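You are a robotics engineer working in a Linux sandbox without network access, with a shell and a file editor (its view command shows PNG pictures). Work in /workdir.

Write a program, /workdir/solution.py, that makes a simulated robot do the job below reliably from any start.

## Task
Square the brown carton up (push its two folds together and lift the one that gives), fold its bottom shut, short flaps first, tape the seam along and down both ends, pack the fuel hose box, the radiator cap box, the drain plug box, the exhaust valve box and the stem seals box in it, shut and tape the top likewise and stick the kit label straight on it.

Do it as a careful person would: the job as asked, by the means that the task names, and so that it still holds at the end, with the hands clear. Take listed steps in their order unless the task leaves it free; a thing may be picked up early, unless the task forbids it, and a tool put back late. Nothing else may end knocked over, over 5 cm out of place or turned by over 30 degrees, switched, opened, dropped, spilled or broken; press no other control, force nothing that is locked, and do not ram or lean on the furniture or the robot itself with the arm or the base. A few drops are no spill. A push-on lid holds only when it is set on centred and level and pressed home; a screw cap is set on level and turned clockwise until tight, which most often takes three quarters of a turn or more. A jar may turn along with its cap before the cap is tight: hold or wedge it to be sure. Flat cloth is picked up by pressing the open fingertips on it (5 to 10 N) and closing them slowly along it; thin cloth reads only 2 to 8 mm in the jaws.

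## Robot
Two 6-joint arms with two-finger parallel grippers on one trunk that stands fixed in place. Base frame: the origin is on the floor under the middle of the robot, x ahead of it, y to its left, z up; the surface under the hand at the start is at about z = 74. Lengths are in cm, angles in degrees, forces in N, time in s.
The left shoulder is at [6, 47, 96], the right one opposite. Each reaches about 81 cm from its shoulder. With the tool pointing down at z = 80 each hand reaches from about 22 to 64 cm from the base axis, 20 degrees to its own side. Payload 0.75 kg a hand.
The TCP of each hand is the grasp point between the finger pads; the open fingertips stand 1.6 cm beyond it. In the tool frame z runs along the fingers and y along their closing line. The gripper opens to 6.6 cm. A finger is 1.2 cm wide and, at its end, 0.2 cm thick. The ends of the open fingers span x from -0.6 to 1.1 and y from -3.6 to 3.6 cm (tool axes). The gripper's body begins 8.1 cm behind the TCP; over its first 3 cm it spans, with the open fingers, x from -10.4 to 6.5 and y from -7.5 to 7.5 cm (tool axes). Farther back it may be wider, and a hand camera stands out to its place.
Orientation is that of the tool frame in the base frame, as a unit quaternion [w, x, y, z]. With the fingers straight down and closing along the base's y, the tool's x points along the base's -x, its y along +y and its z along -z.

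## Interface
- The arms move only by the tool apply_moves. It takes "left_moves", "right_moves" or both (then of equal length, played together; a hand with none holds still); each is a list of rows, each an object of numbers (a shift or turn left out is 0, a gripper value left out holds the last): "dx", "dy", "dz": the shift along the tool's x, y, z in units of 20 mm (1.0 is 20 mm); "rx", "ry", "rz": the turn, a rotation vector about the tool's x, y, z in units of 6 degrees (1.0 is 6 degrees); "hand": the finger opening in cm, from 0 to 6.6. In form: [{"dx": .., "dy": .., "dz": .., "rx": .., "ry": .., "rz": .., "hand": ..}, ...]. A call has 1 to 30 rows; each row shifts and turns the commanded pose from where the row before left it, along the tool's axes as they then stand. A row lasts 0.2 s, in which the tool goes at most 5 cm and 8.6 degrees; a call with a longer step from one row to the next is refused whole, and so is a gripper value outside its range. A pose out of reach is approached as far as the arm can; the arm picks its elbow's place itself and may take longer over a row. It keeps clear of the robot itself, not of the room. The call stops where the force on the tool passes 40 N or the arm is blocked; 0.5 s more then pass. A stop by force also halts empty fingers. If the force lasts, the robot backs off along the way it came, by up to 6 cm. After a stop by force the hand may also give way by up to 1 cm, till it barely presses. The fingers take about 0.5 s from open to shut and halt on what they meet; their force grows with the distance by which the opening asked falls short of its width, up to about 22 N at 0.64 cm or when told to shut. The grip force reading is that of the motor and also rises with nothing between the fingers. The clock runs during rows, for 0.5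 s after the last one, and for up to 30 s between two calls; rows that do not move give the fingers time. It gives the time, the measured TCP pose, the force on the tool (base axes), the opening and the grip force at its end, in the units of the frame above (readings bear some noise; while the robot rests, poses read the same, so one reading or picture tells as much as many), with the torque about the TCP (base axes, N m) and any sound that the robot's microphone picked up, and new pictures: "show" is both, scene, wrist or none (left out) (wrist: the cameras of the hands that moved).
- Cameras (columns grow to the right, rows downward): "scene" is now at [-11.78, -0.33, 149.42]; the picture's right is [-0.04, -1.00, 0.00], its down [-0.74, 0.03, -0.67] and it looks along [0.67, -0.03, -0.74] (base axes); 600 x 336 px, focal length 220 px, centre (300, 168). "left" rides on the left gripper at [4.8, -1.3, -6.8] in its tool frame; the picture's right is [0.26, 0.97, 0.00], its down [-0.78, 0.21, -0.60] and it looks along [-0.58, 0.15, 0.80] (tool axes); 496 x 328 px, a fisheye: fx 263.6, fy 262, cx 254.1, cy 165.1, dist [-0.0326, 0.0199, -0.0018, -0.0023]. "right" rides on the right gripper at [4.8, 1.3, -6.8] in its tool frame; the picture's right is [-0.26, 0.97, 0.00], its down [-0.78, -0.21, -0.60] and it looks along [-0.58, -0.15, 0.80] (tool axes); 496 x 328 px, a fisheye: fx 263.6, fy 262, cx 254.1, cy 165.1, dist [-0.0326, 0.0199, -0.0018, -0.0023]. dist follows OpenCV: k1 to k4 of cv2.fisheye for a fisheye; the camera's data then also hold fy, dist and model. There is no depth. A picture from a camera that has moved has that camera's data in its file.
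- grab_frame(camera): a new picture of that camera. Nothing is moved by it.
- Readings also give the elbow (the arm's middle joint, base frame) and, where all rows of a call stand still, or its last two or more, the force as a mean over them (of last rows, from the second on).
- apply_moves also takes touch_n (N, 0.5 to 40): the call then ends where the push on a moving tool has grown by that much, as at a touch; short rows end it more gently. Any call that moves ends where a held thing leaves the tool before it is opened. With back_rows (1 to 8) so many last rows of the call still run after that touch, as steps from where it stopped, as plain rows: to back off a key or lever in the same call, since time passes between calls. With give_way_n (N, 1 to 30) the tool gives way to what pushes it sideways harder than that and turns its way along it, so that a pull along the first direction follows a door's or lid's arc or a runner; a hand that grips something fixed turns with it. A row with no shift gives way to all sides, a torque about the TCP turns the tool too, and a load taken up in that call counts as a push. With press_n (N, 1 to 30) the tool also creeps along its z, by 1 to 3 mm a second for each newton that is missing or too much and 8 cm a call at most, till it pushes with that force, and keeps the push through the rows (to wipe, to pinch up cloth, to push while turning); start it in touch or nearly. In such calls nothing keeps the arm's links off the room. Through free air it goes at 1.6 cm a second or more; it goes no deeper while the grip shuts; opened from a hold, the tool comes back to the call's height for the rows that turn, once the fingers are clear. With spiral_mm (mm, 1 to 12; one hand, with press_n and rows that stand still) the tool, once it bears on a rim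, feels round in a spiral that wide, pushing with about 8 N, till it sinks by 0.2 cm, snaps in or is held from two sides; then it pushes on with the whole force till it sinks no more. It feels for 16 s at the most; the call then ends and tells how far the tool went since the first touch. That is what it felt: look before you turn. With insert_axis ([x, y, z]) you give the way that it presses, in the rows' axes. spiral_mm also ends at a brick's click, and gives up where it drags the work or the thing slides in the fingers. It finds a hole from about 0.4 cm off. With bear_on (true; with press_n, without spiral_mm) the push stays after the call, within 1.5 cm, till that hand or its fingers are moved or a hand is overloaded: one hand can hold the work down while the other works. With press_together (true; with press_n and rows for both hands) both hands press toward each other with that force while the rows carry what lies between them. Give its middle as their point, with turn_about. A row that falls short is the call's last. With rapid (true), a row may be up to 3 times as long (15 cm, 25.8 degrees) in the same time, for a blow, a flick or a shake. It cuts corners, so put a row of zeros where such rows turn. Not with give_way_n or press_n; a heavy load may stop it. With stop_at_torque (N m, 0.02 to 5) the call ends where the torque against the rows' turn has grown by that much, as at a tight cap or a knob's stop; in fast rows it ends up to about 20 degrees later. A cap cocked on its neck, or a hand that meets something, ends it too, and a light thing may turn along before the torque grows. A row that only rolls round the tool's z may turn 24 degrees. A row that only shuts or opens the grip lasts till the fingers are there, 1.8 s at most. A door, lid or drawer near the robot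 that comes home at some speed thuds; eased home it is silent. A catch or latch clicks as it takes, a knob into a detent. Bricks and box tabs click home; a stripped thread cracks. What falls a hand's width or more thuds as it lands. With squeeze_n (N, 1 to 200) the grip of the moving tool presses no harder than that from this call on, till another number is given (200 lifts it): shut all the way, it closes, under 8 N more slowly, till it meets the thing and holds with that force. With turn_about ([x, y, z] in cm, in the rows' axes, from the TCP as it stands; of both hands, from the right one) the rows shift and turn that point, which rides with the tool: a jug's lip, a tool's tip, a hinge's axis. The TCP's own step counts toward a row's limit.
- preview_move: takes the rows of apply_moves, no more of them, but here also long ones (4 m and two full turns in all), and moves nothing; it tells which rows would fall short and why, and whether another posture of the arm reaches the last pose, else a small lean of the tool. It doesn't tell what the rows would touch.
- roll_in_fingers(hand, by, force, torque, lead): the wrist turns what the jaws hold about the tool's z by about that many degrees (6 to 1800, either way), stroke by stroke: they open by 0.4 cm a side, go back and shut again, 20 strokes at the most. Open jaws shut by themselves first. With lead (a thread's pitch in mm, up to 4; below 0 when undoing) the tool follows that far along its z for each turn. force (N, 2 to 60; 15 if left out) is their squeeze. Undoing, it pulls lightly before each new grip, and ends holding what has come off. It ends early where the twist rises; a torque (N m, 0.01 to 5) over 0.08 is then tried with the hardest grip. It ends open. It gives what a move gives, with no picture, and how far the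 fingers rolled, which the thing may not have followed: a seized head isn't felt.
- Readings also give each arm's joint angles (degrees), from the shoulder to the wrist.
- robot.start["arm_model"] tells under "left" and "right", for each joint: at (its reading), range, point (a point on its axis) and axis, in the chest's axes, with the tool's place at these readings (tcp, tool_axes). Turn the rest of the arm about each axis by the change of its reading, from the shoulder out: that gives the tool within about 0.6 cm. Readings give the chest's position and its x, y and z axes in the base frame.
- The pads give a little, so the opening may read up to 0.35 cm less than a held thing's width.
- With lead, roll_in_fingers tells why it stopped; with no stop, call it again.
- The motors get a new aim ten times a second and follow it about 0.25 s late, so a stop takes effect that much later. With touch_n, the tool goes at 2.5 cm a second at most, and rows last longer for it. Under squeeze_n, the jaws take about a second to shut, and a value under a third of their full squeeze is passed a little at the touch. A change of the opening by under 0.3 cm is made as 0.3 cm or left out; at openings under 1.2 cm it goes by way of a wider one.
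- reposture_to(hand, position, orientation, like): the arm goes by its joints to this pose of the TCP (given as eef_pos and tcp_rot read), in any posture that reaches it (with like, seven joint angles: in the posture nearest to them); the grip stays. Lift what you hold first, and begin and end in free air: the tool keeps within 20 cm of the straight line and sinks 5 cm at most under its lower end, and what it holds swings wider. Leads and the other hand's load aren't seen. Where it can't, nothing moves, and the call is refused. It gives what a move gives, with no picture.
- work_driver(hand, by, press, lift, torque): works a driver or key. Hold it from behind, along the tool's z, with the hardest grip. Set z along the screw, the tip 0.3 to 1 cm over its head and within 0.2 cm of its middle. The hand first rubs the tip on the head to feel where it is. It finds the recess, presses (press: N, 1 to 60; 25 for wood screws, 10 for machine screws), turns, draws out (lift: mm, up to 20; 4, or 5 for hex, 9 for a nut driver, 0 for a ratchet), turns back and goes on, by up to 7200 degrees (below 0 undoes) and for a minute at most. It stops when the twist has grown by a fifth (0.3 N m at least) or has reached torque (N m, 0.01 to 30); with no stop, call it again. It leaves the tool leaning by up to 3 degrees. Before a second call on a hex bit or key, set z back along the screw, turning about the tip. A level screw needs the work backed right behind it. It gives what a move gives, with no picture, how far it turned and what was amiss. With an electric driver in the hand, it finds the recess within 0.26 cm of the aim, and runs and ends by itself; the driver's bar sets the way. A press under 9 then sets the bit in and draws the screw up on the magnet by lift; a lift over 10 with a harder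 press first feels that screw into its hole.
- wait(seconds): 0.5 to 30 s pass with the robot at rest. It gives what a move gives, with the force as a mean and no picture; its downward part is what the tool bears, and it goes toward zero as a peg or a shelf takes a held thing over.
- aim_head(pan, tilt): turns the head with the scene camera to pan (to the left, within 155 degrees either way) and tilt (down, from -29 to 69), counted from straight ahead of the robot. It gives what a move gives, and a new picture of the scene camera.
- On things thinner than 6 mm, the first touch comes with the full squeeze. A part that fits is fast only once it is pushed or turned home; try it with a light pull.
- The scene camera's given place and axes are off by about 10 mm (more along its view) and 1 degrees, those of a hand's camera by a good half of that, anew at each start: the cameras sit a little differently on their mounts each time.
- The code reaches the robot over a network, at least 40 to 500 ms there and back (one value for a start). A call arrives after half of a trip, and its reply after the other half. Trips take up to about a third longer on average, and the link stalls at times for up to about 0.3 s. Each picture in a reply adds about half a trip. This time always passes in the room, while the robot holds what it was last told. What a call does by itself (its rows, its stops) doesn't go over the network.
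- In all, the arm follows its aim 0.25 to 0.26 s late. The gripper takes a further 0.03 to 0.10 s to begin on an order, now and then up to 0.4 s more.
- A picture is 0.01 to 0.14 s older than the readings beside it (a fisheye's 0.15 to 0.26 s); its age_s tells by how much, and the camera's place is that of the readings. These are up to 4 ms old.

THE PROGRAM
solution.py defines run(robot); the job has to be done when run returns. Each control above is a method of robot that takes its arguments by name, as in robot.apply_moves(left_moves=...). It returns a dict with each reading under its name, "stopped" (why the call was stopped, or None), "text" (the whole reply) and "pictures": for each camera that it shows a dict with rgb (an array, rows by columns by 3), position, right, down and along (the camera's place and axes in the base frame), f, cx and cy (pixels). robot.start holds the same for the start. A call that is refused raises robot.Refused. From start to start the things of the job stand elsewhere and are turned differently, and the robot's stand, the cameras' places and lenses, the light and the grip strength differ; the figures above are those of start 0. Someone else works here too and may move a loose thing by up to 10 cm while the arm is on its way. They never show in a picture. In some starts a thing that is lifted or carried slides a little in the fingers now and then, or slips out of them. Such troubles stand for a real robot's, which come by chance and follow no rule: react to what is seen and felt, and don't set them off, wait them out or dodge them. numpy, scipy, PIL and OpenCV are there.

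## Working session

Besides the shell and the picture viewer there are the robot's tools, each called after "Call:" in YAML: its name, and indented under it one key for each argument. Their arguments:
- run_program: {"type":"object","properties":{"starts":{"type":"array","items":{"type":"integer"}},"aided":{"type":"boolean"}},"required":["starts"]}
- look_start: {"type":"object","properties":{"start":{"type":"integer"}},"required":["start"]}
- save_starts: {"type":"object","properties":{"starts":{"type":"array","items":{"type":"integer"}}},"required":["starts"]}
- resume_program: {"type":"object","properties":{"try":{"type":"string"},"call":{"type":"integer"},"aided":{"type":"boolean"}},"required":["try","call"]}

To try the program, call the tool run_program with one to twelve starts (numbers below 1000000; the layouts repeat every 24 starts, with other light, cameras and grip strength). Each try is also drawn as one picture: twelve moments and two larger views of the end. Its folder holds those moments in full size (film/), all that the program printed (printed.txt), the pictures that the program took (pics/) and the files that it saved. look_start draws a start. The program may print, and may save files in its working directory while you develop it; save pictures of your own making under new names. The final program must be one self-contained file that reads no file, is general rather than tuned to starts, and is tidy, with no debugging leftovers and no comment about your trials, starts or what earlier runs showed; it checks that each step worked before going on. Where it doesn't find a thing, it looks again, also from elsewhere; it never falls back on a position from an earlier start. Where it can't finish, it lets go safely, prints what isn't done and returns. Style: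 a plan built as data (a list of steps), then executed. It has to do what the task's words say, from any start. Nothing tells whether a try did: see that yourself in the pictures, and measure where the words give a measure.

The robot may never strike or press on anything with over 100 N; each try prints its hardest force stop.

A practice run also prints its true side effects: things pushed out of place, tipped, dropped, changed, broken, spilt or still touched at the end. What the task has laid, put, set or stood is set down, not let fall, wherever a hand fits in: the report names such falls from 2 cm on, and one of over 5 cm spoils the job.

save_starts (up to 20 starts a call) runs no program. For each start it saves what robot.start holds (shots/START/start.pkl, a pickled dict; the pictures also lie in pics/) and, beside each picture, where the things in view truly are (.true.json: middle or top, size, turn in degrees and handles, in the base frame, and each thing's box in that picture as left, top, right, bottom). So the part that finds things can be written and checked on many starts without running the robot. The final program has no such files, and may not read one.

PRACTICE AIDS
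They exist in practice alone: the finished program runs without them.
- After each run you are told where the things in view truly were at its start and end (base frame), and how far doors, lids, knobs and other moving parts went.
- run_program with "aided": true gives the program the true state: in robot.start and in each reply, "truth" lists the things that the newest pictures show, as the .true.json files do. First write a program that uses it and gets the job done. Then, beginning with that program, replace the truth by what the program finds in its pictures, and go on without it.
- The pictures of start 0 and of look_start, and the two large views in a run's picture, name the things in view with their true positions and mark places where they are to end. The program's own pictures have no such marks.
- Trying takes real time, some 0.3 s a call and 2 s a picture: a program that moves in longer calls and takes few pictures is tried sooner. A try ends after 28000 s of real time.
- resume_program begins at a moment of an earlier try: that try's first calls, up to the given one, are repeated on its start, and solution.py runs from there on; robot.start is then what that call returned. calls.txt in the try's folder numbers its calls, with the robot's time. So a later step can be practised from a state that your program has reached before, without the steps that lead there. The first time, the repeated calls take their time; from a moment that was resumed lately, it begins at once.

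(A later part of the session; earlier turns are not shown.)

```bash
cd /workdir && sed -n 745,1232p final.py
```

```text
CARDBOARD, RED_OR_TAPE = Stuff(partial(tint, 34, 9, 0.26)), Stuff(partial(tint, 16, 22, 0.5), True)
GUN_RED, PAPER = Stuff(partial(tint, 0, 9, 0.3), True), Stuff(partial(whiteness, 0.9), True)
BOX_STUFF = {'fuel hose box': Stuff(partial(tint, 125, 40, 0.18)),
             'radiator cap box': Stuff(partial(tint, 213, 15, 0.3)),
             'drain plug box': Stuff(partial(tint, 47, 5, 0.4)),
             'stem seals box': Stuff(partial(tint, 3, 8, 0.3)),
             'exhaust valve box': Stuff(partial(whiteness, 1.1))}
SHADE = 0.65
LEVEL, CLOSE = (1.5, 1.5, 0.15, 0.3, 0.3, 8), (24, 12, 6, 3, 2, 2)


def box_shape(name):
    """What stands out from the table: of the white box only its top."""
    length, width, height = BOXES[name]
    return block((length, width, 0.1), Pose(height / 2 * Z)) if name == WHITE_BOX else block(BOXES[name])


def like_box(name, rgb):
    """How well colours suit a box with its labels: unlike the table and the other boxes, best its own colour."""
    foreign = np.max([stuff.like(rgb) for other, stuff in BOX_STUFF.items() if other not in (name, WHITE_BOX)], axis=0)
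    own, coloured = np.minimum(BOX_STUFF[name].like(rgb), 1), ramp(np.abs(rgb - 1).max(-1), 0.1, 0.25)
    return 0.4 * own + 0.6 * coloured * (1 - foreign)


class Eyes:
    """The three cameras, and what they show of the things."""

    def __init__(self, rig):
        self.rig = rig
        self.mount = dict.fromkeys(CAMERAS, Pose())
        self.grey = dict.fromkeys(CAMERAS, 1)
        self.head = self.table = None

    def view(self, camera='scene'):
        picture = self.rig.robot.grab_frame(camera=camera)['pictures'][camera]
        pose = Pose(picture['position'], frame(picture['along'], x=picture['right'])) @ self.mount[camera]
        if camera == 'scene':
            self.head = pose.p
        return View(picture, self.rig.correction(camera) @ pose if camera in HANDS else pose, self.grey[camera])

    def calibrate(self, shots):
        """Finds the joints' zeros and the cameras' mounts from shots (camera, joints, view) of the flat carton."""
        for camera in CAMERAS:
            views = [view for name, _, view in shots if name == camera]
            rgb = np.vstack([view.at(grid((30, 60), (-35, 50), TABLE, 2)) for view in views])
            plain = rgb[np.ptp(rgb, axis=1) < 0.24 * rgb.max(1)]
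            self.grey[camera] = np.median(plain[plain[:, 1] > 0.6 * np.percentile(plain[:, 1], 85)], axis=0)
            for view in views:
                view.rgb /= self.grey[camera]
        flat = lying(Pose(), 2).blocks()
        ground, _ = locate(shots[0][2], flat, CARDBOARD, grid((20, 60), (-25, 20), TABLE, 1.5), range(-40, 41, 5))

        def parts(values):
            return (ground @ slid(values), dict(zip(HANDS, values[3:15].reshape(2, 6))),
                    dict(zip(CAMERAS, map(nudge, values[15:].reshape(3, 6)))))

        def cameras(values, read=[view.pose for _, _, view in shots]):
            _, zero, mount = parts(values)
            shifts = [Pose() if q is None else pose_for(name, q + zero[name]) @ pose_for(name, q).inv()
                      for name, q, _ in shots]
            return [shift @ pose @ mount[name] for (name, _, _), shift, pose in zip(shots, shifts, read)]
        spread = [2, 2, 3] + 2 * [0.8, 0.5, 0.5, 2.5, 2.5, 3] + [1, 1, 1.5, 1, 1, 1] + 2 * [0.5, 0.5, 1, 0.4, 0.4, 0.4]
        values, match = fit([view for _, _, view in shots], lambda values: placed(parts(values)[0], flat), spread,
                            CARDBOARD, (25, 16, 10, 6, 4, 3, 2, 1.5, 1, 1), cameras)
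        if match < 0.22:
            return None
        ground, self.rig.zero, self.mount = parts(values)
        spots = grid((10, 80), (-50, 90), TABLE, 1)
        rgb = shots[0][2].at(spots).reshape(70, 140, 3)
        grey = ndimage.binary_opening((np.ptp(rgb, axis=-1) < 0.08 * rgb.max(-1)) & (rgb.min(-1) > 0.7), iterations=2)
        self.table = ConvexHull(spots[grey.ravel(), :2]).equations
        return lying(ground, 2)

    def carton(self, guesses):
        """The carton as it is, from guesses at it, the likeliest first."""
        view = self.view()

        def merit(carton):
            surprises = [[5 * (rank > 0) + max(0, abs(angle - guess.flaps[flap]) - 12)
                          for flap, angle in carton.flaps.items()] for rank, guess in enumerate(guesses)]
            return Outline(view, carton.blocks()).support(CARDBOARD) - np.min(surprises, axis=0).clip(0, 18).sum()

        def refined(carton):
            skew = 0.1 if carton.square < 10 else 4 if carton.square > 80 else 10
            spread = [2, 2, 5, skew] + 4 * [8 if carton.stands else 1]
            return carton.varied(fit([view], lambda values: carton.varied(values).blocks(), spread, CARDBOARD)[0])
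        options = []
        for reach, turn in (12, 30), (36, 90):
            for rank, guess in enumerate(guesses):
                guess = guess.varied(np.zeros(8))
                here = Pose(guess.pose.p)
                spots = here @ grid((-reach, reach), (-reach, reach), 0, 1.2)
                blocks = placed(here.inv(), guess.blocks())
                there, _ = locate(view, blocks, CARDBOARD, spots, range(-turn, turn + 1, 10))
                options += [(carton, merit(carton) - 3 * (rank > 0))
                            for carton in map(refined, (guess, guess.carried(there @ here.inv())))]
            carton, score = best(options)
            if score > 0:
                break
        for wall in WALLS * carton.stands:
            other = max((carton.folded({wall: angle}) for angle in range(-48, 121, 8)), key=merit)
            if merit(other) > merit(carton) + 3:
                carton = refined(other)
        return carton if merit(carton) > -40 else None

    def slid_carton(self, carton):
        """The carton, which may have slid a little under the hands."""
        def varied(values):
            return carton.varied(np.pad(values, (0, 5)))
        radii = 6, 4, 3, 2, 1.5, 1, 1
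        return varied(fit([self.view()], lambda values: varied(values).blocks(), (2, 2, 5), CARDBOARD, radii)[0])

    def boxes(self, names, camera='scene'):
        """The poses of those of these boxes that the camera sees on the table."""
        view, found = self.view(camera), {}
        table = np.where(np.abs(view.rgb - 1).max(-1, keepdims=True) < 0.3, view.rgb, 1)
        view.rgb /= cv2.medianBlur((table * 128).astype(np.uint8), 41) / 128
        spots = grid((18, 80), (-24, 80), TABLE, 0.7)
        spots = spots[self.on_table(spots) > 0]
        for name in filter(names.__contains__, BOX_STUFF):
            size, stuff = BOXES[name], Stuff(partial(like_box, name), True)
            middles = spots + size[2] / 2 * Z
            colour = cv2.GaussianBlur(np.minimum(BOX_STUFF[name].like(view.rgb), 1), (0, 0), 6)
            peaks = colour - np.maximum(0.04, 0.65 * (name != WHITE_BOX) * cv2.dilate(colour, np.ones((21, 21))))
            guess, cover = locate(view, block(size), stuff, middles[view.at(middles, peaks) > 0], range(0, 180, 10))
            pose, match = find([view], block(size), stuff, guess, LEVEL)
            if match > 0.15 and (name != WHITE_BOX or match + cover > 0.8):
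                found[name] = pose
                view.paint_out(block(np.add(size, 0.4), pose))
                spots = spots[(np.abs(pose.inv() @ spots) > np.divide(size, 2) + 1).any(1)]
        return found

    def box(self, name, guess, shaded=False):
        """The pose of a box near a guess, by the left hand's camera."""
        views = [self.view('left')]
        views[0].rgb /= SHADE if shaded else 1
        pose, match = best(find(views, box_shape(name), BOX_STUFF[name], guess.turned(Z, turn), LEVEL, CLOSE)
                           for turn in (0, 30, -30, 90))
        return pose if match > (0.1 if shaded else 0.3) else None

    def shows_inside(self, name, top):
        """Whether the left hand's camera sees a box's colour in the carton under this deck."""
        rgb = self.view('left').at(top @ grid((-11, 11), (-7.5, 7.5), -6, 0.5)) / SHADE
        return (BOX_STUFF[name].like(rgb) > 0.5).mean() > 0.01

    def gun(self):
        """The pose of the lying tape gun."""
        view = self.view()
        spots = grid((15, 72), (-80, 10), TABLE + 2.9, 1)
        spots = spots[view.at(spots, cv2.blur(GUN_RED.like(view.rgb), (5, 5))) > 0.2]
        middle = Pose(-HANDLE[0, 0])
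        guess, _ = locate(view, placed(middle, GUN), GUN_RED, spots, range(0, 360, 5))
        pose, match = find([view], GUN, GUN_RED, guess @ middle, LEVEL)
        return pose if match > 0.3 else None

    def near_gun(self, guess):
        """The same, by the right hand's camera."""
        pose, match = find([self.view('right')], GUN, GUN_RED, guess, LEVEL, CLOSE)
        return pose if match > 0.3 else None

    def held_gun(self, hold):
        """The right hand's pose in the axes of the gun that it holds, from a guess at it."""
        hand = self.rig.pose('right')
        views = [self.view('right'), self.view()]
        jaws, _ = best(find(views, placed(hold.inv(), GUN), GUN_RED, hand @ Pose(R=rot(Y, droop)),
                            (1, 0.3, 1, 2, 8, 2), CLOSE) for droop in (0, 15, -15))
        hub, _ = find(views[1:], placed(HUB.inv(), LOADED_GUN), RED_OR_TAPE, jaws @ hold.inv() @ HUB,
                      (0.8, 0.8, 4, 14, 4, 4), (4, 3, 3, 2, 2, 1.5, 1))
        return HUB @ hub.inv() @ hand

    def label(self):
        """The pose of the label on its feeder."""
        view = self.view()
        guess, _ = locate(view, LABEL, PAPER, grid((32, 76), (-62, -12), TABLE + 7.5, 0.7), range(-150, -29, 6))
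        pose, match = find([view], LABEL, PAPER, guess, LEVEL)
        return pose if match > 0.4 else None

    def near_label(self, guess):
        """The same, by the right hand's camera."""
        pose, match = find([self.view('right')], LABEL, PAPER, guess, LEVEL, CLOSE)
        return pose if match > 0.2 else None

    def laid_label(self, guess):
        """The pose of the label on the carton or just over it."""
        view, turn = self.view(), Pose(R=guess.R)
        there, _ = locate(view, placed(turn, LABEL), PAPER, guess.p + grid((-7, 7), (-7, 7), 0, 0.5), range(-30, 31, 5))
        pose, match = find([view], LABEL, PAPER, there @ turn, LEVEL)
        return pose if match > 0.25 else None

    def taped(self, camera, top, start, end):
        """The share of a stretch of the seam that is under tape; beyond the deck's ends it runs down the walls."""
        run = np.arange(start, end, 0.25)
        x = np.clip(run, -LENGTH / 2 - CARD, LENGTH / 2 + CARD)
        points = np.column_stack([x, 0 * x, -np.abs(run - x)])[:, None] + np.outer(np.arange(-6, 6.1, 0.5), Y)
        rgb = cv2.blur(self.view(camera).at(top @ points), (1, 3))
        richness = 1 - rgb[..., 2] / (rgb[..., 0] + 0.01)
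        bare = np.median(richness[:, [0, 1, 2, -3, -2, -1]], axis=0).max()
        return (richness[:, [11, 13]] > bare + 0.07).all(1).mean()

    def on_table(self, points):
        """How far inside the table's edge the points lie."""
        return -(points[:, :2] @ self.table[:, :2].T + self.table[:, 2]).max(1)


# ---------------------------------------------------------------- looking over the table

GAZES = [(0, 57), (20, 62), (-20, 52)]
OVER_BOXES = [Pose([38, y, 106], rot(Y, 15) @ DOWN) for y in (58, 36, 14)]
# Joint angles at which a hand's camera sees the flat carton.
LOOKOUTS = [(75, 40, 65, -30, 85, -5), (25, 25, 80, 30, 75, -90), (35, -5, 130, 25, 25, -100),
            (40, 0, 140, 125, 30, 10), (20, 30, 90, 65, 80, 45), (60, 10, 95, 0, 25, 130)]


class Job:
    """The robot and what it knows about the things on the table."""

    def __init__(self, robot):
        self.rig = Rig(robot)
        self.boxes = dict.fromkeys(BOXES)   # the poses of those not yet packed
        self.eyes = self.carton = self.gun = self.label = None
        self.site = self.bench = self.gun_home = None
        self.outcomes = []                  # how the carton may have come out of its last handling
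        self.taken_at = None                # where the left hand took the box that it holds
        self.hold = None                    # the right hand's pose in the axes of the gun that it holds
        self.has_label = False
        self.bare = set(TAPE_RUNS)          # the stretches of the upper seam that lack tape
        self.tapings = 0                    # how often that seam has been taped

    def turn_head(self, gaze):
        self.rig.robot.aim_head(pan=gaze[0], tilt=gaze[1])

    def glance(self, look):
        """What look() finds with the head, which turns elsewhere if need be."""
        found = look()
        for gaze in GAZES[1:]:
            if not found:
                self.turn_head(gaze)
                found = look()
                self.turn_head(GAZES[0])
        return found

    def search(self, what, look):
        found = self.glance(look)
        require(found, f'{what} cannot be seen')
        return found

    def missing_boxes(self):
        """Looks for the unpacked boxes, with the head and then with the left hand; names those not seen."""
        rig, found = self.rig, {}

        def look(camera='scene'):
            found.update(self.eyes.boxes(list(self.boxes), camera) | found)
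            return len(found) == len(self.boxes)
        if not self.glance(look):
            for pose in OVER_BOXES:
                rig.swing_to('left', pose, rest=2)
                if look('left'):
                    break
            rig.swing_to('left', PARKED['left'])
        self.boxes.update(found)
        return [name for name in self.boxes if name not in found]

    def see_boxes(self):
        missing = self.missing_boxes()
        require(not missing, f'the {" and the ".join(missing)} cannot be seen')

    def see_gun(self):
        self.gun = self.search('the tape gun', self.eyes.gun)

    def see_label(self):
        self.label = self.search('the label', self.eyes.label)

    def see_carton(self):
        """Looks for the carton in the foreseen outcomes of its last handling, and as it was before."""
        guesses, self.outcomes = self.outcomes + [self.carton], []
        self.carton = self.search('the carton', lambda: self.eyes.carton(guesses))
        return self.carton

    def approach(self, poses, **options):
        """Brings the hands to poses(carton), anew whenever the carton is then seen elsewhere."""
        for _ in range(3):
            before = self.carton.pose
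            self.rig.move(poses(self.carton), **options)
            if near(self.see_carton().pose, before, 1.5, 6):
                break
        return self.carton


def survey(job):
    """Calibrates the arms and cameras on the flat carton, finds the things and chooses where to work."""
    rig = job.rig
    eyes = job.eyes = Eyes(rig)
    job.carton, rig.zero = None, both(np.zeros(6))
    job.turn_head(GAZES[0])
    for hand in HANDS:
        rig.anchor(hand, READY[hand])
    rig.move(PARKED, speed=22, grip=both(OPEN))
    shots = [('scene', None, eyes.view())]
    for hand in HANDS:
        rig.move({hand: READY[hand]}, speed=22)
        for q in LOOKOUTS:
            rig.swing_to(hand, pose_for(hand, q), speed=22, spin=40, rest=2)
            shots.append((hand, rig.joints(hand), eyes.view(hand)))
        rig.swing_to(hand, READY[hand], PARKED[hand], speed=22, spin=40)
    job.carton = carton = eyes.calibrate(shots)
    require(carton, 'the flat carton cannot be seen')
    require(near(job.see_carton().pose, carton.pose, 1.2, 3), 'the carton was moved meanwhile')
    rig.rebase()
    job.see_boxes()
    job.see_gun()
    job.see_label()
    job.gun_home = job.gun
    job.site, job.bench = choose_site(job.gun, job.label), choose_bench(job.gun, job.label)


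def choose_site(gun, label):
    """Where the flat carton is opened: the right hand must fit in between it and the gun and the label's feeder."""
    off_feeder = [y + (37.5 if abs(x - 46) < 4 else 32) for x, y, _ in label @ FEEDER_RIM]
    return Pose([46, max(gun.p[1] + 30, *off_feeder, -2), TABLE])


def choose_bench(gun, label):
    """Where the carton is taped and packed: clear of the gun and the feeder, both its ends within easy reach."""
    def cost(bench):
        ends = [rolling(bench, (x, 0, 5), lean) @ gun_grip(46) for x, lean in ((-15, -33), (15, 55))]
        strain = max(shoulder_load('right', within_reach('right', pose)) for pose in ends)
        room = min(outside([gun.p], bench, (LENGTH, WIDTH, 30)) - 4.4, bench.p[1] - gun.p[1] - 17.5,
                   outside(label @ FEEDER_RIM, bench @ Pose(-23.5 * X), (9, 5, 30)) - 2.2)
        return max(strain, 2.15) + max(-room, 0) + 0.001 * heading(bench.R[:, 0]) - 0.01 * bench.p[0]
    places = product((35.5, 34.5), np.arange(-8, 12, 0.5), range(140, 151, 2))
    return min((Pose([x, y, TABLE], rot(Z, turn)) for x, y, turn in places), key=cost)


# ---------------------------------------------------------------- handling the boxes

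FINGERS = np.array([(x * (0.85 + 0.36 * up), y * (3.6 + 0.45 * up), TIP - up)
                    for up in (0, 1.5, 3, 4.5) for x in (-1, 0, 1) for y in (-1, 1)])


def rim(name):
    """Points around a box, just over its foot."""
    length, width, height = BOXES[name]
    return np.array([(x * length / 2, y * width / 2, 1 - height / 2)
                     for x in np.linspace(-1, 1, 5) for y in (-1, 0, 1)])


def other_boxes(job, name):
    return [(pose, BOXES[other]) for other, pose in job.boxes.items() if other != name]


def stretch(pose):
    """How far out from the left shoulder a pose lies."""
    return np.hypot(*(pose.p - SHOULDER['left'])[:2])


def elbow_room(pose):
    """How many degrees the left arm's joints stay off their limits, and off folding it against its own base."""
    q = joints_for('left', pose)
    return joint_room(q) if q is None else min(joint_room(q), 160 - q[2])


def box_grip(job, name):
    """The handiest way to take a box with the left hand, in the box's axes, and how awkward it is."""
    box, (length, width, height) = job.boxes[name], BOXES[name]
    handiest = np.inf, None
    for flip, shift, tilt, lean, skew in product((0, 180), (0, -length / 5, length / 5), (0, 15, -15, 30, -30, 45, -45),
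                                                 (0, 4 * height, -4 * height), (0, 10, -10, 20, -20)):
        cost = abs(shift) / 2 + abs(tilt) / 10 + abs(lean) / 2 + abs(skew) / (OPEN - width)
        if cost < handiest[0]:
            R = rot(Z, flip + skew) @ rot(X, lean) @ rot(Y, tilt) @ DOWN
            grip = tip_at([shift, 0, max(-0.4, height / 2 - 2.2)], R)
            if elbow_room(box @ grip) > 5:
                room = min([outside(box @ grip @ FINGERS, *other) for other in other_boxes(job, name)] + [1.2])
                cost += 8 * (1.2 - room) + abs(joints_for('left', box @ grip)[5]) / 400
                handiest = min(handiest, (cost, grip), key=lambda option: option[0])
    return handiest


def park_left_hand(rig):
    above = rig.aim['left'] + max(0, 90 - rig.aim['left'].p[2]) * Z
    rig.move({'left': [above] + swing('left', above, PARKED['left'])}, speed=22, grip={'left': OPEN})


def look_for_boxes(job):
    park_left_hand(job.rig)
    job.see_boxes()


def hover(job, name, pose):
    """Looks at a box with the left hand's camera, from behind a pose; tells whether it is where it was taken to be."""
    rig, planned = job.rig, job.boxes[name]
    rig.swing_to('left', pose @ Pose([3, 0, -6]) + 3 * Z, grip={'left': OPEN})
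    seen = job.eyes.box(name, planned)
    if seen:
        job.boxes[name] = seen
    else:
        look_for_boxes(job)
    return seen and near(seen, planned, 2, 15)


def draw_near(job, name):
    """Drags a box that stands too far off to be gripped toward the left arm, under the fingertips."""
    rig, box = job.rig, job.boxes[name]
    others = other_boxes(job, name) + [(footing(job.carton), (28, 41, 8))]

    def ease(way):
        swept = np.vstack([box @ rim(name) + share * way for share in np.linspace(0.1, 1, 10)])
        return min([outside(swept, *other) for other in others] + [2]) - np.linalg.norm(way) / 10
    ways = [length * rot(Z, turn) @ X for length in range(3, 34, 2) for turn in range(60, 220, 10)]
    way = max((way for way in ways if stretch(box + way) < 56), key=ease)
    away = unit((box.p - SHOULDER['left']) * (1, 1, 0))
    finger = tip_at(BOXES[name][2] / 2 * Z - BOXES[name][1] / 6 * unit(way), leaning(away, 25))
    if hover(job, name, within_reach('left', finger + box.p)):
        at = within_reach('left', finger + job.boxes[name].p)
        rig.move({'left': at + 2 * Z}, grip={'left': 1.5})
        depth = rig.press(lambda depth: {'left': at + -depth * Z}, 0.3, 1.5, 0.6)
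        rig.move({'left': at + (way - depth * Z)}, speed=6)
        look_for_boxes(job)


def take_box(job, name):
    """Lifts a box off the table; returns the grip on it."""
    rig = job.rig
    for _ in range(8):
        cost, grip = box_grip(job, name)
        if cost > 3 and stretch(job.boxes[name]) > 58:
            draw_near(job, name)
        elif hover(job, name, job.boxes[name] @ grip):
            at = job.boxes[name] @ grip
            rig.move({'left': at.back(3.5)}, speed=8)
            rig.move({'left': at}, speed=5)
            rig.grip({'left': 0}, squeeze_n=10)
            job.taken_at = at
            rig.move({'left': at + 6 * Z}, speed=10)
            if abs(rig.opening('left') - BOXES[name][1]) < 0.5:
                straight = frame(grip.R[:, 2] * vec(1, 0, 1), y=Y * np.sign(grip.R[1, 1]))
                return Pose(straight @ grip.R.T @ grip.p, straight)
            set_box_down(job, at + 0.5 * Z)
            look_for_boxes(job)
    raise Trouble(f'the {name} could not be picked up')


def set_box_down(job, at):
    rig = job.rig
    rig.swing_to('left', at + 8 * Z, at + 3 * Z)
    rig.lower('left', at, 1)
    job.taken_at = None
    rig.grip({'left': OPEN})


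def free_spot(job, name, grip, border):
    """The nearest place left of the border where a box can stand apart from the others."""
    spots = [Pose([x, y, TABLE + BOXES[name][2] / 2], rot(Z, yaw))
             for x in range(28, 62, 2) for y in range(34, 72, 2) for yaw in (0, 90, 180, 270)]
    spots.sort(key=lambda spot: -spot.p[1] + 0.3 * spot.p[0] + spot.gap(job.boxes[name])[1] / 30)
    for apart in (4.5, 3.5, 2.5):
        for spot in spots:
            edge = spot @ rim(name)
            if (edge[:, 1].min() > border and job.eyes.on_table(edge).min() > 1.5 + BOXES[name][2]
                    and all(outside(edge, *other) > apart for other in other_boxes(job, name))
                    and stretch(spot) < 56 and elbow_room(spot @ grip) > 15):
                return spot
    raise Trouble(f'there is no room on the table for the {name}')


def make_room(job):
    """Moves the boxes that are in the carton's way, far off or hard to grip to free places."""
    rig = job.rig
    border = max(job.site.p[1] + 27, 33)
    for _ in range(12):
        cost = {name: box_grip(job, name)[0] for name in job.boxes}
        astray = [name for name, box in job.boxes.items()
                  if (box @ rim(name))[:, 1].min() < border - 1.5 or stretch(box) > 58 or cost[name] > 3]
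        if not astray:
            return rig.move(READY, speed=22)
        name = min(astray, key=cost.get)
        grip = take_box(job, name)
        set_box_down(job, free_spot(job, name, grip, border) @ grip)
        look_for_boxes(job)
    raise Trouble('the boxes are still in the way')


# ---------------------------------------------------------------- squaring the carton up

AJAR = 19
# The stages of raising the right fold: its angle, and by how much the push is eased.
OPENING = [(5, 0), (10, 0), (18, 0.5), (30, 1.3), (45, 1.8), (60, 2)]
```

```bash
cd /workdir && sed -n 1535,2049p final.py
```

```text
    require(min(job.see_carton().upper('long')) > 70, 'the long flaps are not held shut')


# ---------------------------------------------------------------- taping

ROLLER_AT_WALL = LENGTH / 2 + 0.2 + ROLLER
# The stretches of the seam that must be under tape, measured along it from its middle.
TAPE_RUNS = {'far end': (-17.4, -13), 'seam': (-11.5, 11.5), 'near end': (13.2, 17.6)}


def gun_grip(pitch):
    """The hand on the tape gun's handle; the gun's axes: origin in the roller, y to the handle, z along the roller."""
    return Pose([3.3, 18.3, 0], frame([0, -cos(pitch), -sin(pitch)], x=[0, -sin(pitch), cos(pitch)]))


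def rolling(top, point, lean):
    """The gun along the seam, leaning ahead, its roller at this point in the deck's axes."""
    return top @ Pose(point, frame(Y, y=[sin(lean), 0, cos(lean)]))


def beside_carton(job):
    """The right hand holding the gun upright, clear of the carton."""
    return rolling(deck(job.carton), (-5, 0, 8), 0) @ gun_grip(46) + -14 * Y


def holds_gun(rig):
    return 1.6 < rig.opening('right') < 3.2


def take_gun(job):
    """Picks the tape gun up by its handle and brings it, upright, to the carton's far end."""
    rig = job.rig
    for _ in range(4):
        grip = job.gun @ gun_grip(55)
        rig.swing_to('right', grip.back(10) + 8 * Z, grip.back(7), grip={'right': OPEN})
        seen = job.eyes.near_gun(job.gun)
        if seen and seen.gap(job.gun)[0] < 4:
            job.gun, grip = seen, seen @ gun_grip(55)
            rig.move({'right': [grip.back(5), grip]}, speed=6)
            rig.grip({'right': 0}, squeeze_n=200)
            rig.load['right'] = 1
            with suppress(Slip):
                rig.move({'right': grip + 20 * Z}, speed=5)
            if holds_gun(rig):
                job.hold = gun_grip(46)
                at_carton = rolling(deck(job.carton), (-18, 0, 4), -10) @ job.hold
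                return rig.swing_to('right', at_carton, spin=25)
            rig.load['right'] = 0
        rig.move({'right': swing('right', rig.aim['right'] + 5 * Z, PARKED['right'])}, grip={'right': OPEN})
        job.see_gun()
    raise Trouble('the tape gun could not be picked up')


def sight_gun(job):
    """Sees how the gun now sits in the hand, and where the carton is."""
    require(holds_gun(job.rig), 'the tape gun slipped out of the hand')
    job.hold = job.eyes.held_gun(job.hold)
    job.carton = job.eyes.slid_carton(job.carton)
    require(near(job.hold, gun_grip(46), 2.4, 22), 'the tape gun has slid in the hand')


def sight_roller(job, point, inward):
    """Where the roller is that presses on the face through a point; the touch tells its distance from the head."""
    job.carton = job.eyes.slid_carton(job.carton)
    top = deck(job.carton)
    roller = (job.rig.pose('right') @ job.eyes.held_gun(job.hold).inv()).p
    sight, normal = roller - job.eyes.head, top.R @ inward
    return roller + sight * ((top @ point - roller) @ normal) / (sight @ normal)


def carry_gun(job, *stages):
    """Moves the gun over the seam, through stages (x, z, lean) in the deck's axes."""
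    way = [rolling(deck(job.carton), (x, 0, z), lean) @ job.hold for x, z, lean in stages]
    job.rig.move({'right': way}, speed=7, spin=25)


def brace(job, shift):
    """Leans the left hand's hold on the carton along the seam, against the roller's push."""
    job.rig.move({'left': job.rig.aim['left'] + shift * deck(job.carton).R[:, 0]}, speed=4)


def hold_beside_seam(job, y=-6, tilt=45):
    """Moves the left hand off the seam, to hold the carton by one flap; held upright, its pads grip the card."""
    rig, top = job.rig, deck(job.carton)
    beside = tip_at([0, y, 0], leaning(Y, tilt))
    turn = rig.aim['left'].gap(top @ beside)[1]
    if turn > 15:
        around = [top @ astride_seam(-9, 4), top @ (beside + vec(3, -5, 4))] if turn > 45 else []
        rig.move({'left': [rig.aim['left'] + 6 * Z, *around, top @ beside + 3 * Z]}, speed=10, grip={'left': 3})
        rig.press(lambda depth: {'left': top @ beside + -depth * Z}, 1, 3.5, 2.6)


def stroke(job, way, inward, lean, strain, lead=0):
    """Rolls the gun along a way in the deck's axes; every 2 cm of tape that stick are heard to rip off the roll."""
    rig, way = job.rig, np.array(way, float)
    rig.move({'right': rolling(deck(job.carton), way[0] - 2 * inward, lean) @ job.hold}, speed=5, spin=25)
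    sight_gun(job)
    first, drift = deck(job.carton), lead * unit(way[0] - way[1])

    def gun(point, depth):
        top = deck(job.carton)
        depth += inward @ (top.inv() @ first.p)
        return {'right': rolling(top, point - drift + inward * depth, lean) @ job.hold}

    def miss(point):
        off = deck(job.carton).inv() @ sight_roller(job, point, inward) - point
        return np.clip(off - inward * (off @ inward), -1.5, 1.5)
    for _ in range(3):
        rig.move(gun(way[0], -1.2), speed=5, spin=25)
        depth = rig.press(partial(gun, way[0]), 1, 4, strain)
        require(rig.lag('right') @ first.R @ inward < -strain / 3, 'the roller does not meet the carton')
        off = miss(way[0])
        drift += off
        if abs(off @ Y) < 0.8:
            break
    for leg, (start, end) in enumerate(zip(way, way[1:])):
        if leg:
            hold_beside_seam(job, -6)
        for harder in (0, 0.3, 0.6):
            if harder:
                rig.move(gun(start, depth + harder), speed=3)
            if harder or leg:
                drift += 0.6 * miss(start)
            rig.move(gun(start, depth + harder), speed=3)
            rig.move(gun(end, depth + harder), speed=1.6)
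            rips = rig.heard.count('rip')
            if rips >= round(np.linalg.norm(end - start) / 2):
                break
        require(rips, 'the tape does not stick')
    rig.move(gun(way[-1], -1.5), speed=5)


def tape_far_end(job):
    """Rolls the tape up the far wall."""
    if 'far end' in job.bare:
        sight_gun(job)
        carry_gun(job, (-17, 2, -15), (-16, -3, -25))
        brace(job, -1)
        stroke(job, [(-ROLLER_AT_WALL, 0, z) for z in (-4.9, -0.9)], X, -33, 1.5)
        carry_gun(job, (-14, 3, -20))
        brace(job, 1)


def tape_along_seam(job):
    """Rolls the tape along the seam, toward the robot."""
    if 'seam' in job.bare:
        lead = 0.8 if job.carton.end == 'bottom' else 0
        stroke(job, [(x, 0, ROLLER) for x in (-11, -3, 3, 11)], -Z, 8, 1.4, lead)


def tape_near_end(job):
    """Rolls the tape down the near wall and draws the gun away from it."""
    if 'near end' in job.bare:
        hold_beside_seam(job)
        carry_gun(job, (14.5, 4, 15), (15, 3, 55))
        hold_beside_seam(job, -3.5, 20)
        sight_gun(job)
        brace(job, 1.5)
        stroke(job, [(ROLLER_AT_WALL, 0, z) for z in (-0.9, -4.7)], -X, 55, 1)
        brace(job, -1.5)
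        carry_gun(job, (18, -3, 35), (24, 1, 20), (22, 10, 0))


def tear_tape_off(job):
    """Takes the gun clear of the carton and lets go of the flaps."""
    rig, clear = job.rig, beside_carton(job)
    above = rig.aim['right'] + max(0, clear.p[2] - 3 - rig.aim['right'].p[2]) * Z
    rig.move({'right': [above, above + 7 * deck(job.carton).R[:, 1], clear]})
    job.hold = job.eyes.held_gun(job.hold)
    rig.move({'left': [rig.aim['left'] + 6 * Z, READY['left']]})


def lay_gun_down(job):
    """Lays the tape gun back where it was found."""
    rig = job.rig
    grip = job.gun_home @ Pose(job.hold.p, gun_grip(55).R)
    rig.swing_to('right', grip + 20 * Z, grip + 8 * Z, speed=12, spin=25)
    rig.lower('right', grip, 0.5)
    rig.load['right'] = 0
    rig.grip({'right': OPEN})
    rig.move({'right': [grip.back(8)] + swing('right', grip.back(10) + 8 * Z, PARKED['right'])})
    job.see_gun()
    rig.move({'right': READY['right']}, speed=22)


def gun_is_home(job):
    job.see_gun()
    return near(job.gun @ HUB, job.gun_home @ HUB, 3.5, 15)


def put_gun_back(job):
    """Returns the tape gun to its place if it came to lie elsewhere."""
    rig = job.rig
    if not gun_is_home(job):
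        take_gun(job)
        rig.move({'right': [rig.aim['right'] + 6 * Z, beside_carton(job)]})
        sight_gun(job)
        lay_gun_down(job)
        require(gun_is_home(job), 'the tape gun is not in its place')


def is_taped(job):
    """Whether tape runs along the whole upper seam and down both ends; notes where it doesn't."""
    rig, top = job.rig, deck(job.see_carton())
    job.bare = set(TAPE_RUNS)
    if min(job.carton.upper('long')) > 70:
        rig.swing_to('right', top @ Pose([-21, 9, 6], rot(Z, -30) @ DOWN), rest=2)
        shares = {'far end': job.eyes.taped('right', top, *TAPE_RUNS['far end'])}
        rig.swing_to('right', READY['right'])
        shares |= {name: job.eyes.taped('scene', top, *TAPE_RUNS[name]) for name in ('seam', 'near end')}
        enough = dict.fromkeys(shares, 0.8 if job.tapings < 2 else 0.5) | {'seam': 0.8}
        job.bare = {name for name in shares if shares[name] < enough[name]}
    return not job.bare


def check_tape(job):
    job.tapings += 1
    require(is_taped(job), f'tape is lacking on the {" and the ".join(sorted(job.bare))}')


# ---------------------------------------------------------------- turning over and packing

# The height of the carton's middle over the table before, between and after its two quarter turns.
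REST_HEIGHTS = (13.62, 8.85, 5.2)
ROLL_GRIPS = (tip_at([12.2, -5.4, -14.4], leaning(Y, 65)), tip_at([12.2, -10, -6], leaning(Y, 72)))
# Per box, in the order of packing: its place along the carton, the height it stands on and its lean on the way in.
PACKING = {'drain plug box': (7.3, 0, 12), 'exhaust valve box': (-3.4, 0, -3), 'fuel hose box': (1.5, 0, 0),
           'radiator cap box': (7.5, 2.6, 6), 'stem seals box': (1.0, 4, 0)}


def quarters(carton):
    """By how many quarter turns the carton is off standing bottom up."""
    return round(1 + carton.pose.R[2, 2])


def roll_over(job, quarter):
    """Rolls the carton a quarter turn to the right by a short top flap; a finger first pushes the long one aside."""
    rig, grip = job.rig, ROLL_GRIPS[quarter]
    if quarters(job.carton) > quarter:
        return
    rig.swing_to('left', deck(job.carton) @ (grip + vec(0, -14, 14)), grip={'left': 4})
    here = deck(job.approach(lambda carton: {'left': deck(carton) @ (grip + vec(0, -10, 3))}))
    if quarter == 0:
        steady = here @ tip_at([5, 6.5, 0], leaning(-Y, 30))
        rig.move({'right': [steady + 9 * Z, steady + 3 * Z]}, grip={'right': OPEN})
        rig.press(lambda depth: {'right': steady + -depth * Z}, 1, 3, 1.8)
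    rig.move({'left': [here @ (grip + -5 * Y), here @ grip]}, speed=5)
    rig.grip({'left': 0}, squeeze_n=200)
    rig.move({'right': [rig.aim['right'] + 8 * Z, READY['right']]})
    require(holds_card(rig, 'left'), 'the top flap was missed')
    way = []
    for angle in range(0, 91, 10):
        pose = here.toward(job.bench + 5 * Y, angle / 90) @ Pose(R=rot(X, -angle))
        pose.p[2] = TABLE + REST_HEIGHTS[quarter] * cos(angle) + REST_HEIGHTS[quarter + 1] * sin(angle)
        way.append(pose @ Pose(DECK * Z) @ grip)
    job.outcomes = [job.carton.carried(way[-1] @ (here @ grip).inv())]
    job.outcomes[0].flaps |= {('back', 'top'): 18} | {(wall, 'bottom'): 90 for wall in WALLS}
    rig.move({'left': [pose + Z for pose in way] + way[-1:]}, speed=8, spin=25)
    rig.grip({'left': 4})
    rig.move({'left': [way[-1].back(8), way[-1].back(8) + 14 * Y]})
    job.bare, job.tapings = set(TAPE_RUNS), 0
    require(quarters(job.see_carton()) > quarter, 'the carton did not roll over')


def spreading(hand, kind, angle, off):
    """The open jaws astride a flap, the inner finger this far off its inner face."""
    out = OUTWARD[hand, kind]
    R = rot(X, -15) @ frame(-Z, x=Y) if kind == 'short' else frame(-Z - 0.25 * out, x=X)
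    return tip_at(on_flap(hand, kind, angle, 6.3, -off) + OPEN / 2 * R[:, 1] * np.sign(R[:, 1] @ out), R)


def spread_flaps(job, kind):
    """Bends the long or the short top flaps outward, to make way for the boxes."""
    rig = job.rig

    def hands(top, angle, off=0):
        return {hand: top @ spreading(hand, kind, angle, off) for hand in HANDS}
    for last in (-70, -85, None):
        first = max(job.carton.upper(kind))
        if first < -17:
            return
        require(last, f'the {kind} flaps do not stay spread')
        top = deck(job.approach(lambda carton: hands(deck(carton) + 7 * Z, first, 2.5), grip=both(OPEN)))
        job.outcomes = [job.carton.folded(dict.fromkeys(PAIRS[kind], -29))]
        stages = [hands(top, first, 2.5)] + [hands(top, angle) for angle in np.linspace(first, last, 4)]
        rig.move(through(stages), speed=8)
        rig.move(through([hands(top, -30, 2), hands(top + 7 * Z, -10, 2), READY]))
        job.see_carton()


def pack(job, name):
    """Sets a box down at its place in the carton."""
    rig = job.rig
    if name not in job.boxes:
        return
    x, floor, lean = PACKING[name]
    _, width, height = BOXES[name]
    grip = take_box(job, name)
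    rig.move({'left': rig.aim['left'] + 14 * Z})
    top = deck(job.see_carton())
    place = top @ Pose([x, 1, floor + height / 2 - 9.5], rot(Z, 90 * np.sign(grip.R[0, 0])))
    at = (place.turned(top.R[:, 1], -lean) + width / 2 * sin(abs(lean)) * Z) @ grip
    over = at + (top.p[2] + 15 - at.p[2]) * Z
    rig.swing_to('left', over)
    rig.move({'left': at + 3 * Z}, speed=10)
    rig.lower('left', at, 1)
    require(abs(rig.opening('left') - width) < 0.6, f'the {name} slipped out of the hand')
    job.taken_at = None
    rig.grip({'left': min(OPEN, width + 1)})
    rig.move({'left': [at.back(4), over]}, speed=10)
    rig.grip({'left': OPEN})
    require(job.eyes.box(name, place, True), f'the {name} is not seen in the carton')
    del job.boxes[name]
    rig.move({'left': swing('left', over, READY['left'])})


def is_packed(name, job):
    """Whether a box has left the table and shows in the carton."""
    rig, top = job.rig, deck(job.carton)
    park_left_hand(rig)
    if name in job.boxes and (name in job.missing_boxes()
                              or outside([job.boxes[name].p], top, (LENGTH, WIDTH, 30)) < 0):
        over = top @ Pose([2, 4, 15], rot(Z, -90) @ DOWN)
        rig.move({'left': [READY['left'], *swing('left', READY['left'], over)]}, rest=2)
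        if job.eyes.shows_inside(name, top):
            del job.boxes[name]
        rig.swing_to('left', READY['left'])
    return name not in job.boxes


# ---------------------------------------------------------------- the label

LABEL_SPOT = Pose([0, 4.4, 0], rot(Z, 90))
WRIST_FLIP = vec(0, 0, 0, 180, 0, 180)


def label_grip(pitch):
    """The hand on the label's free end; the label's axes: origin in its middle, y away from that end."""
    return tip_at([0, -4.1, 0], rot(X, -pitch) @ rot(Z, 15) @ frame(Y, x=-X))


def over_feeder(label):
    return label @ (label_grip(15) + vec(0, 2, 14))


def take_label(job):
    """Pinches the label's free end and peels it off its feeder."""
    rig = job.rig
    if job.has_label:
        return
    rig.move({'right': PARKED['right']}, speed=22, grip={'right': OPEN})
    job.see_label()
    above = within_reach('right', job.label @ (label_grip(20) + vec(0, -4, 12)))
    rig.anchor('right', above, wrap(joints_for('right', above) + WRIST_FLIP))
    rig.move({'right': job.label @ (label_grip(36) + vec(0, -4, 3))}, speed=6)
    label = job.eyes.near_label(job.label)
    require(label, 'the label is not seen on its feeder')
    rig.grip({'right': 3.5})
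    rig.move({'right': [label @ (label_grip(36) + vec(0, back, 0.3)) for back in (-4, -0.3)]}, speed=4)
    rig.grip({'right': 0}, squeeze_n=200)
    job.has_label = True
    rig.move({'right': over_feeder(label)}, speed=5)


def lay_label(job):
    """Lines the label up over the carton; the left hand then tacks it on and the right one lets go."""
    rig = job.rig
    aim = spot = deck(job.see_carton()) @ LABEL_SPOT
    way = straight(rig.aim['right'], spot @ (label_grip(25) + 11 * Z))
    rig.move({'right': way})
    for _ in range(3):
        rig.move({'right': aim @ (label_grip(25) + 3.5 * Z)}, speed=4)
        seen = job.glance(lambda: job.eyes.laid_label(spot @ Pose(1.8 * Z, rot(X, -17))))
        job.has_label = bool(seen)
        require(seen, 'the label is not in the hand')
        if near(level(seen), level(spot), 1.2, 3):
            break
        aim = level(spot) @ level(seen).inv() @ aim
        rig.move({'right': aim @ (label_grip(25) + 7 * Z)}, speed=6)
    rig.move({'right': aim @ (label_grip(25) + 3.5 * Z)}, speed=4)
    finger = tip_at(spot @ (3 * Y), deck(job.carton).R @ leaning(Y, 40))
    rig.move({'left': [finger + vec(0, 8, 10), finger + 4 * Z]}, grip={'left': 2.5})
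    rig.press(lambda depth: {'left': finger + -depth * Z}, 1, 3, 1.2)
    job.has_label = False
    rig.grip({'right': 1.5})
    rig.move({'right': rig.aim['right'] + -4 * spot.R[:, 1]}, speed=3)
    rig.move({'left': [finger + 6 * Z, READY['left']]})
    rig.move({'right': way[::-1]})
    rig.anchor('right', READY['right'])


def is_labelled(job):
    return bool(job.glance(lambda: job.eyes.laid_label(deck(job.carton) @ LABEL_SPOT)))


def see_laid_label(job):
    """The label on the carton, and where it should be."""
    spot = deck(job.see_carton()) @ LABEL_SPOT
    return job.search('the label', lambda: job.eyes.laid_label(spot)), spot


def press_label(job):
    """Presses the label on in its middle and at both ends."""
    rig = job.rig
    label, _ = see_laid_label(job)
    for y in (0, -3.8, 3.8):
        at = tip_at(label @ (y * Y), deck(job.carton).R @ frame(-Z, x=X))
        rig.move({'right': at + 3 * Z}, grip={'right': 3.5})
        rig.press(lambda depth: {'right': at + -depth * Z}, 1, 3, 1.2)
        rig.move({'right': at + 3 * Z})
    rig.move({'right': [rig.aim['right'] + 5 * Z, READY['right']]})
    require(Pose.gap(*see_laid_label(job))[1] < 6, 'the label is askew')


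# ---------------------------------------------------------------- after a trouble

def back_off(rig, hand):
    """Opens a hand a little and draws it back and up."""
    rig.grip({hand: min(OPEN, rig.opening(hand) + 2)})
    back = rig.aim[hand].back(5)
    rig.escape(hand, back + np.clip(102 - back.p[2], 0, 10) * Z)


def withdraw(job):
    """After a trouble: puts down what the hands hold, takes them clear and looks at the carton anew."""
    rig = job.rig
    rig.rebase()
    if rig.load['right'] and holds_gun(rig):
        away = unit((rig.aim['right'].p - job.carton.pose.p) * (1, 1, 0))
        rig.escape('right', rig.aim['right'] + (1.5 * away + 2 * Z))
        rig.escape('right', rig.aim['right'] + vec(-3, -3, 10))
        back_off(rig, 'left')
        rig.unwind('left', READY['left'])
        rig.unwind('right', beside_carton(job))
        lay_gun_down(job)
    if job.taken_at and 1.5 < rig.opening('left') < 6:
        rig.move({'left': rig.aim['left'] + max(0, 98 - rig.aim['left'].p[2]) * Z}, speed=8)
        set_box_down(job, job.taken_at)
    rig.load['right'], job.taken_at = 0, None
    empty = ['left'] if job.has_label else HANDS
    for hand in empty:
        back_off(rig, hand)
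    for hand in empty:
        rig.unwind(hand, READY[hand])
    if job.has_label:
        rig.move({'right': straight(rig.aim['right'] + 6 * Z, over_feeder(job.label))})
    if job.carton:
        if max(job.carton.upper('long')) > 70:
            job.outcomes.append(job.carton.folded(dict(zip(PAIRS['long'], np.minimum(job.carton.upper('long'), 53)))))
        elif job.carton.stands and job.carton.end == 'bottom':
            job.outcomes += [Carton(job.carton.pose, square) for square in (90, 55)]
        job.see_carton()


def give_up(job):
    """Sets down what a hand may still hold, right where it is, and takes the hands clear."""
    rig = job.rig
    for hand in HANDS:
        with suppress(Trouble, rig.robot.Refused):
            at = rig.aim[hand]
            if 1.5 < rig.opening(hand) < 6 and (rig.load[hand] or hand == 'left' and job.taken_at):
                rig.press(lambda depth: {hand: at + -depth * Z}, 1, at.p[2] - TABLE - TIP, 1)
        with suppress(Trouble, rig.robot.Refused):
            rig.grip({hand: OPEN})
            rig.load[hand] = 0
            back_off(rig, hand)


# ---------------------------------------------------------------- the plan

# A step is an action and its arguments; done(job) tells after a trouble whether the part is done all the same.
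Part = namedtuple('Part', 'name steps done', defaults=[None])
TAPING = [(hold_seam,), (take_gun,), (tape_far_end,), (tape_along_seam,), (tape_near_end,), (tear_tape_off,),
          (lay_gun_down,), (check_tape,)]
PLAN = [
    Part('look over the table', [(survey,)]),
    Part('make room for the carton', [(make_room,)]),
    Part('square the carton up', [(slide_flat,), (break_open,), (stand_up,), (true_up,)]),
    Part('shut and tape its bottom', [(turn_for_taping,), (true_up,), (break_short_creases,),
                                      (fold_short_flaps, HANDS), (push_long_flaps, HANDS, 0), *TAPING], is_taped),
    Part('turn it over', [(roll_over, 0), (roll_over, 1), (spread_flaps, 'long'), (spread_flaps, 'short')]),
    *[Part(f'pack the {name}', [(pack, name)], partial(is_packed, name)) for name in PACKING],
    Part('shut and tape its top', [(turn_for_taping,), (fold_short_flaps, ['right']), (fold_long_top_flaps,),
                                   *TAPING], is_taped),
    Part('lay the label on it', [(take_label,), (lay_label,)], is_labelled),
    Part('press the label on', [(press_label,)]),
    Part('put the tape gun back', [(put_gun_back,)]),
]
ATTEMPTS = 6


def carry_out(job, part):
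    """Runs the steps of one part of the plan, from the first again after a trouble; tells whether it got done."""
    for attempt in range(ATTEMPTS + 1):
        try:
            if attempt:
                withdraw(job)
                if part.done and part.done(job):
                    return True
            if attempt < ATTEMPTS:
                for action, *args in part.steps:
                    action(job, *args)
                return True
        except Exception as trouble:
            print(f'Trouble trying to {part.name}: {trouble}.')
    return False


def run(robot):
    job = Job(robot)
    for number, part in enumerate(PLAN):
        if not carry_out(job, part):
            give_up(job)
            return print(f'Not done: {"; ".join(part.name for part in PLAN[number:])}.')
    print('The job is done.')
```

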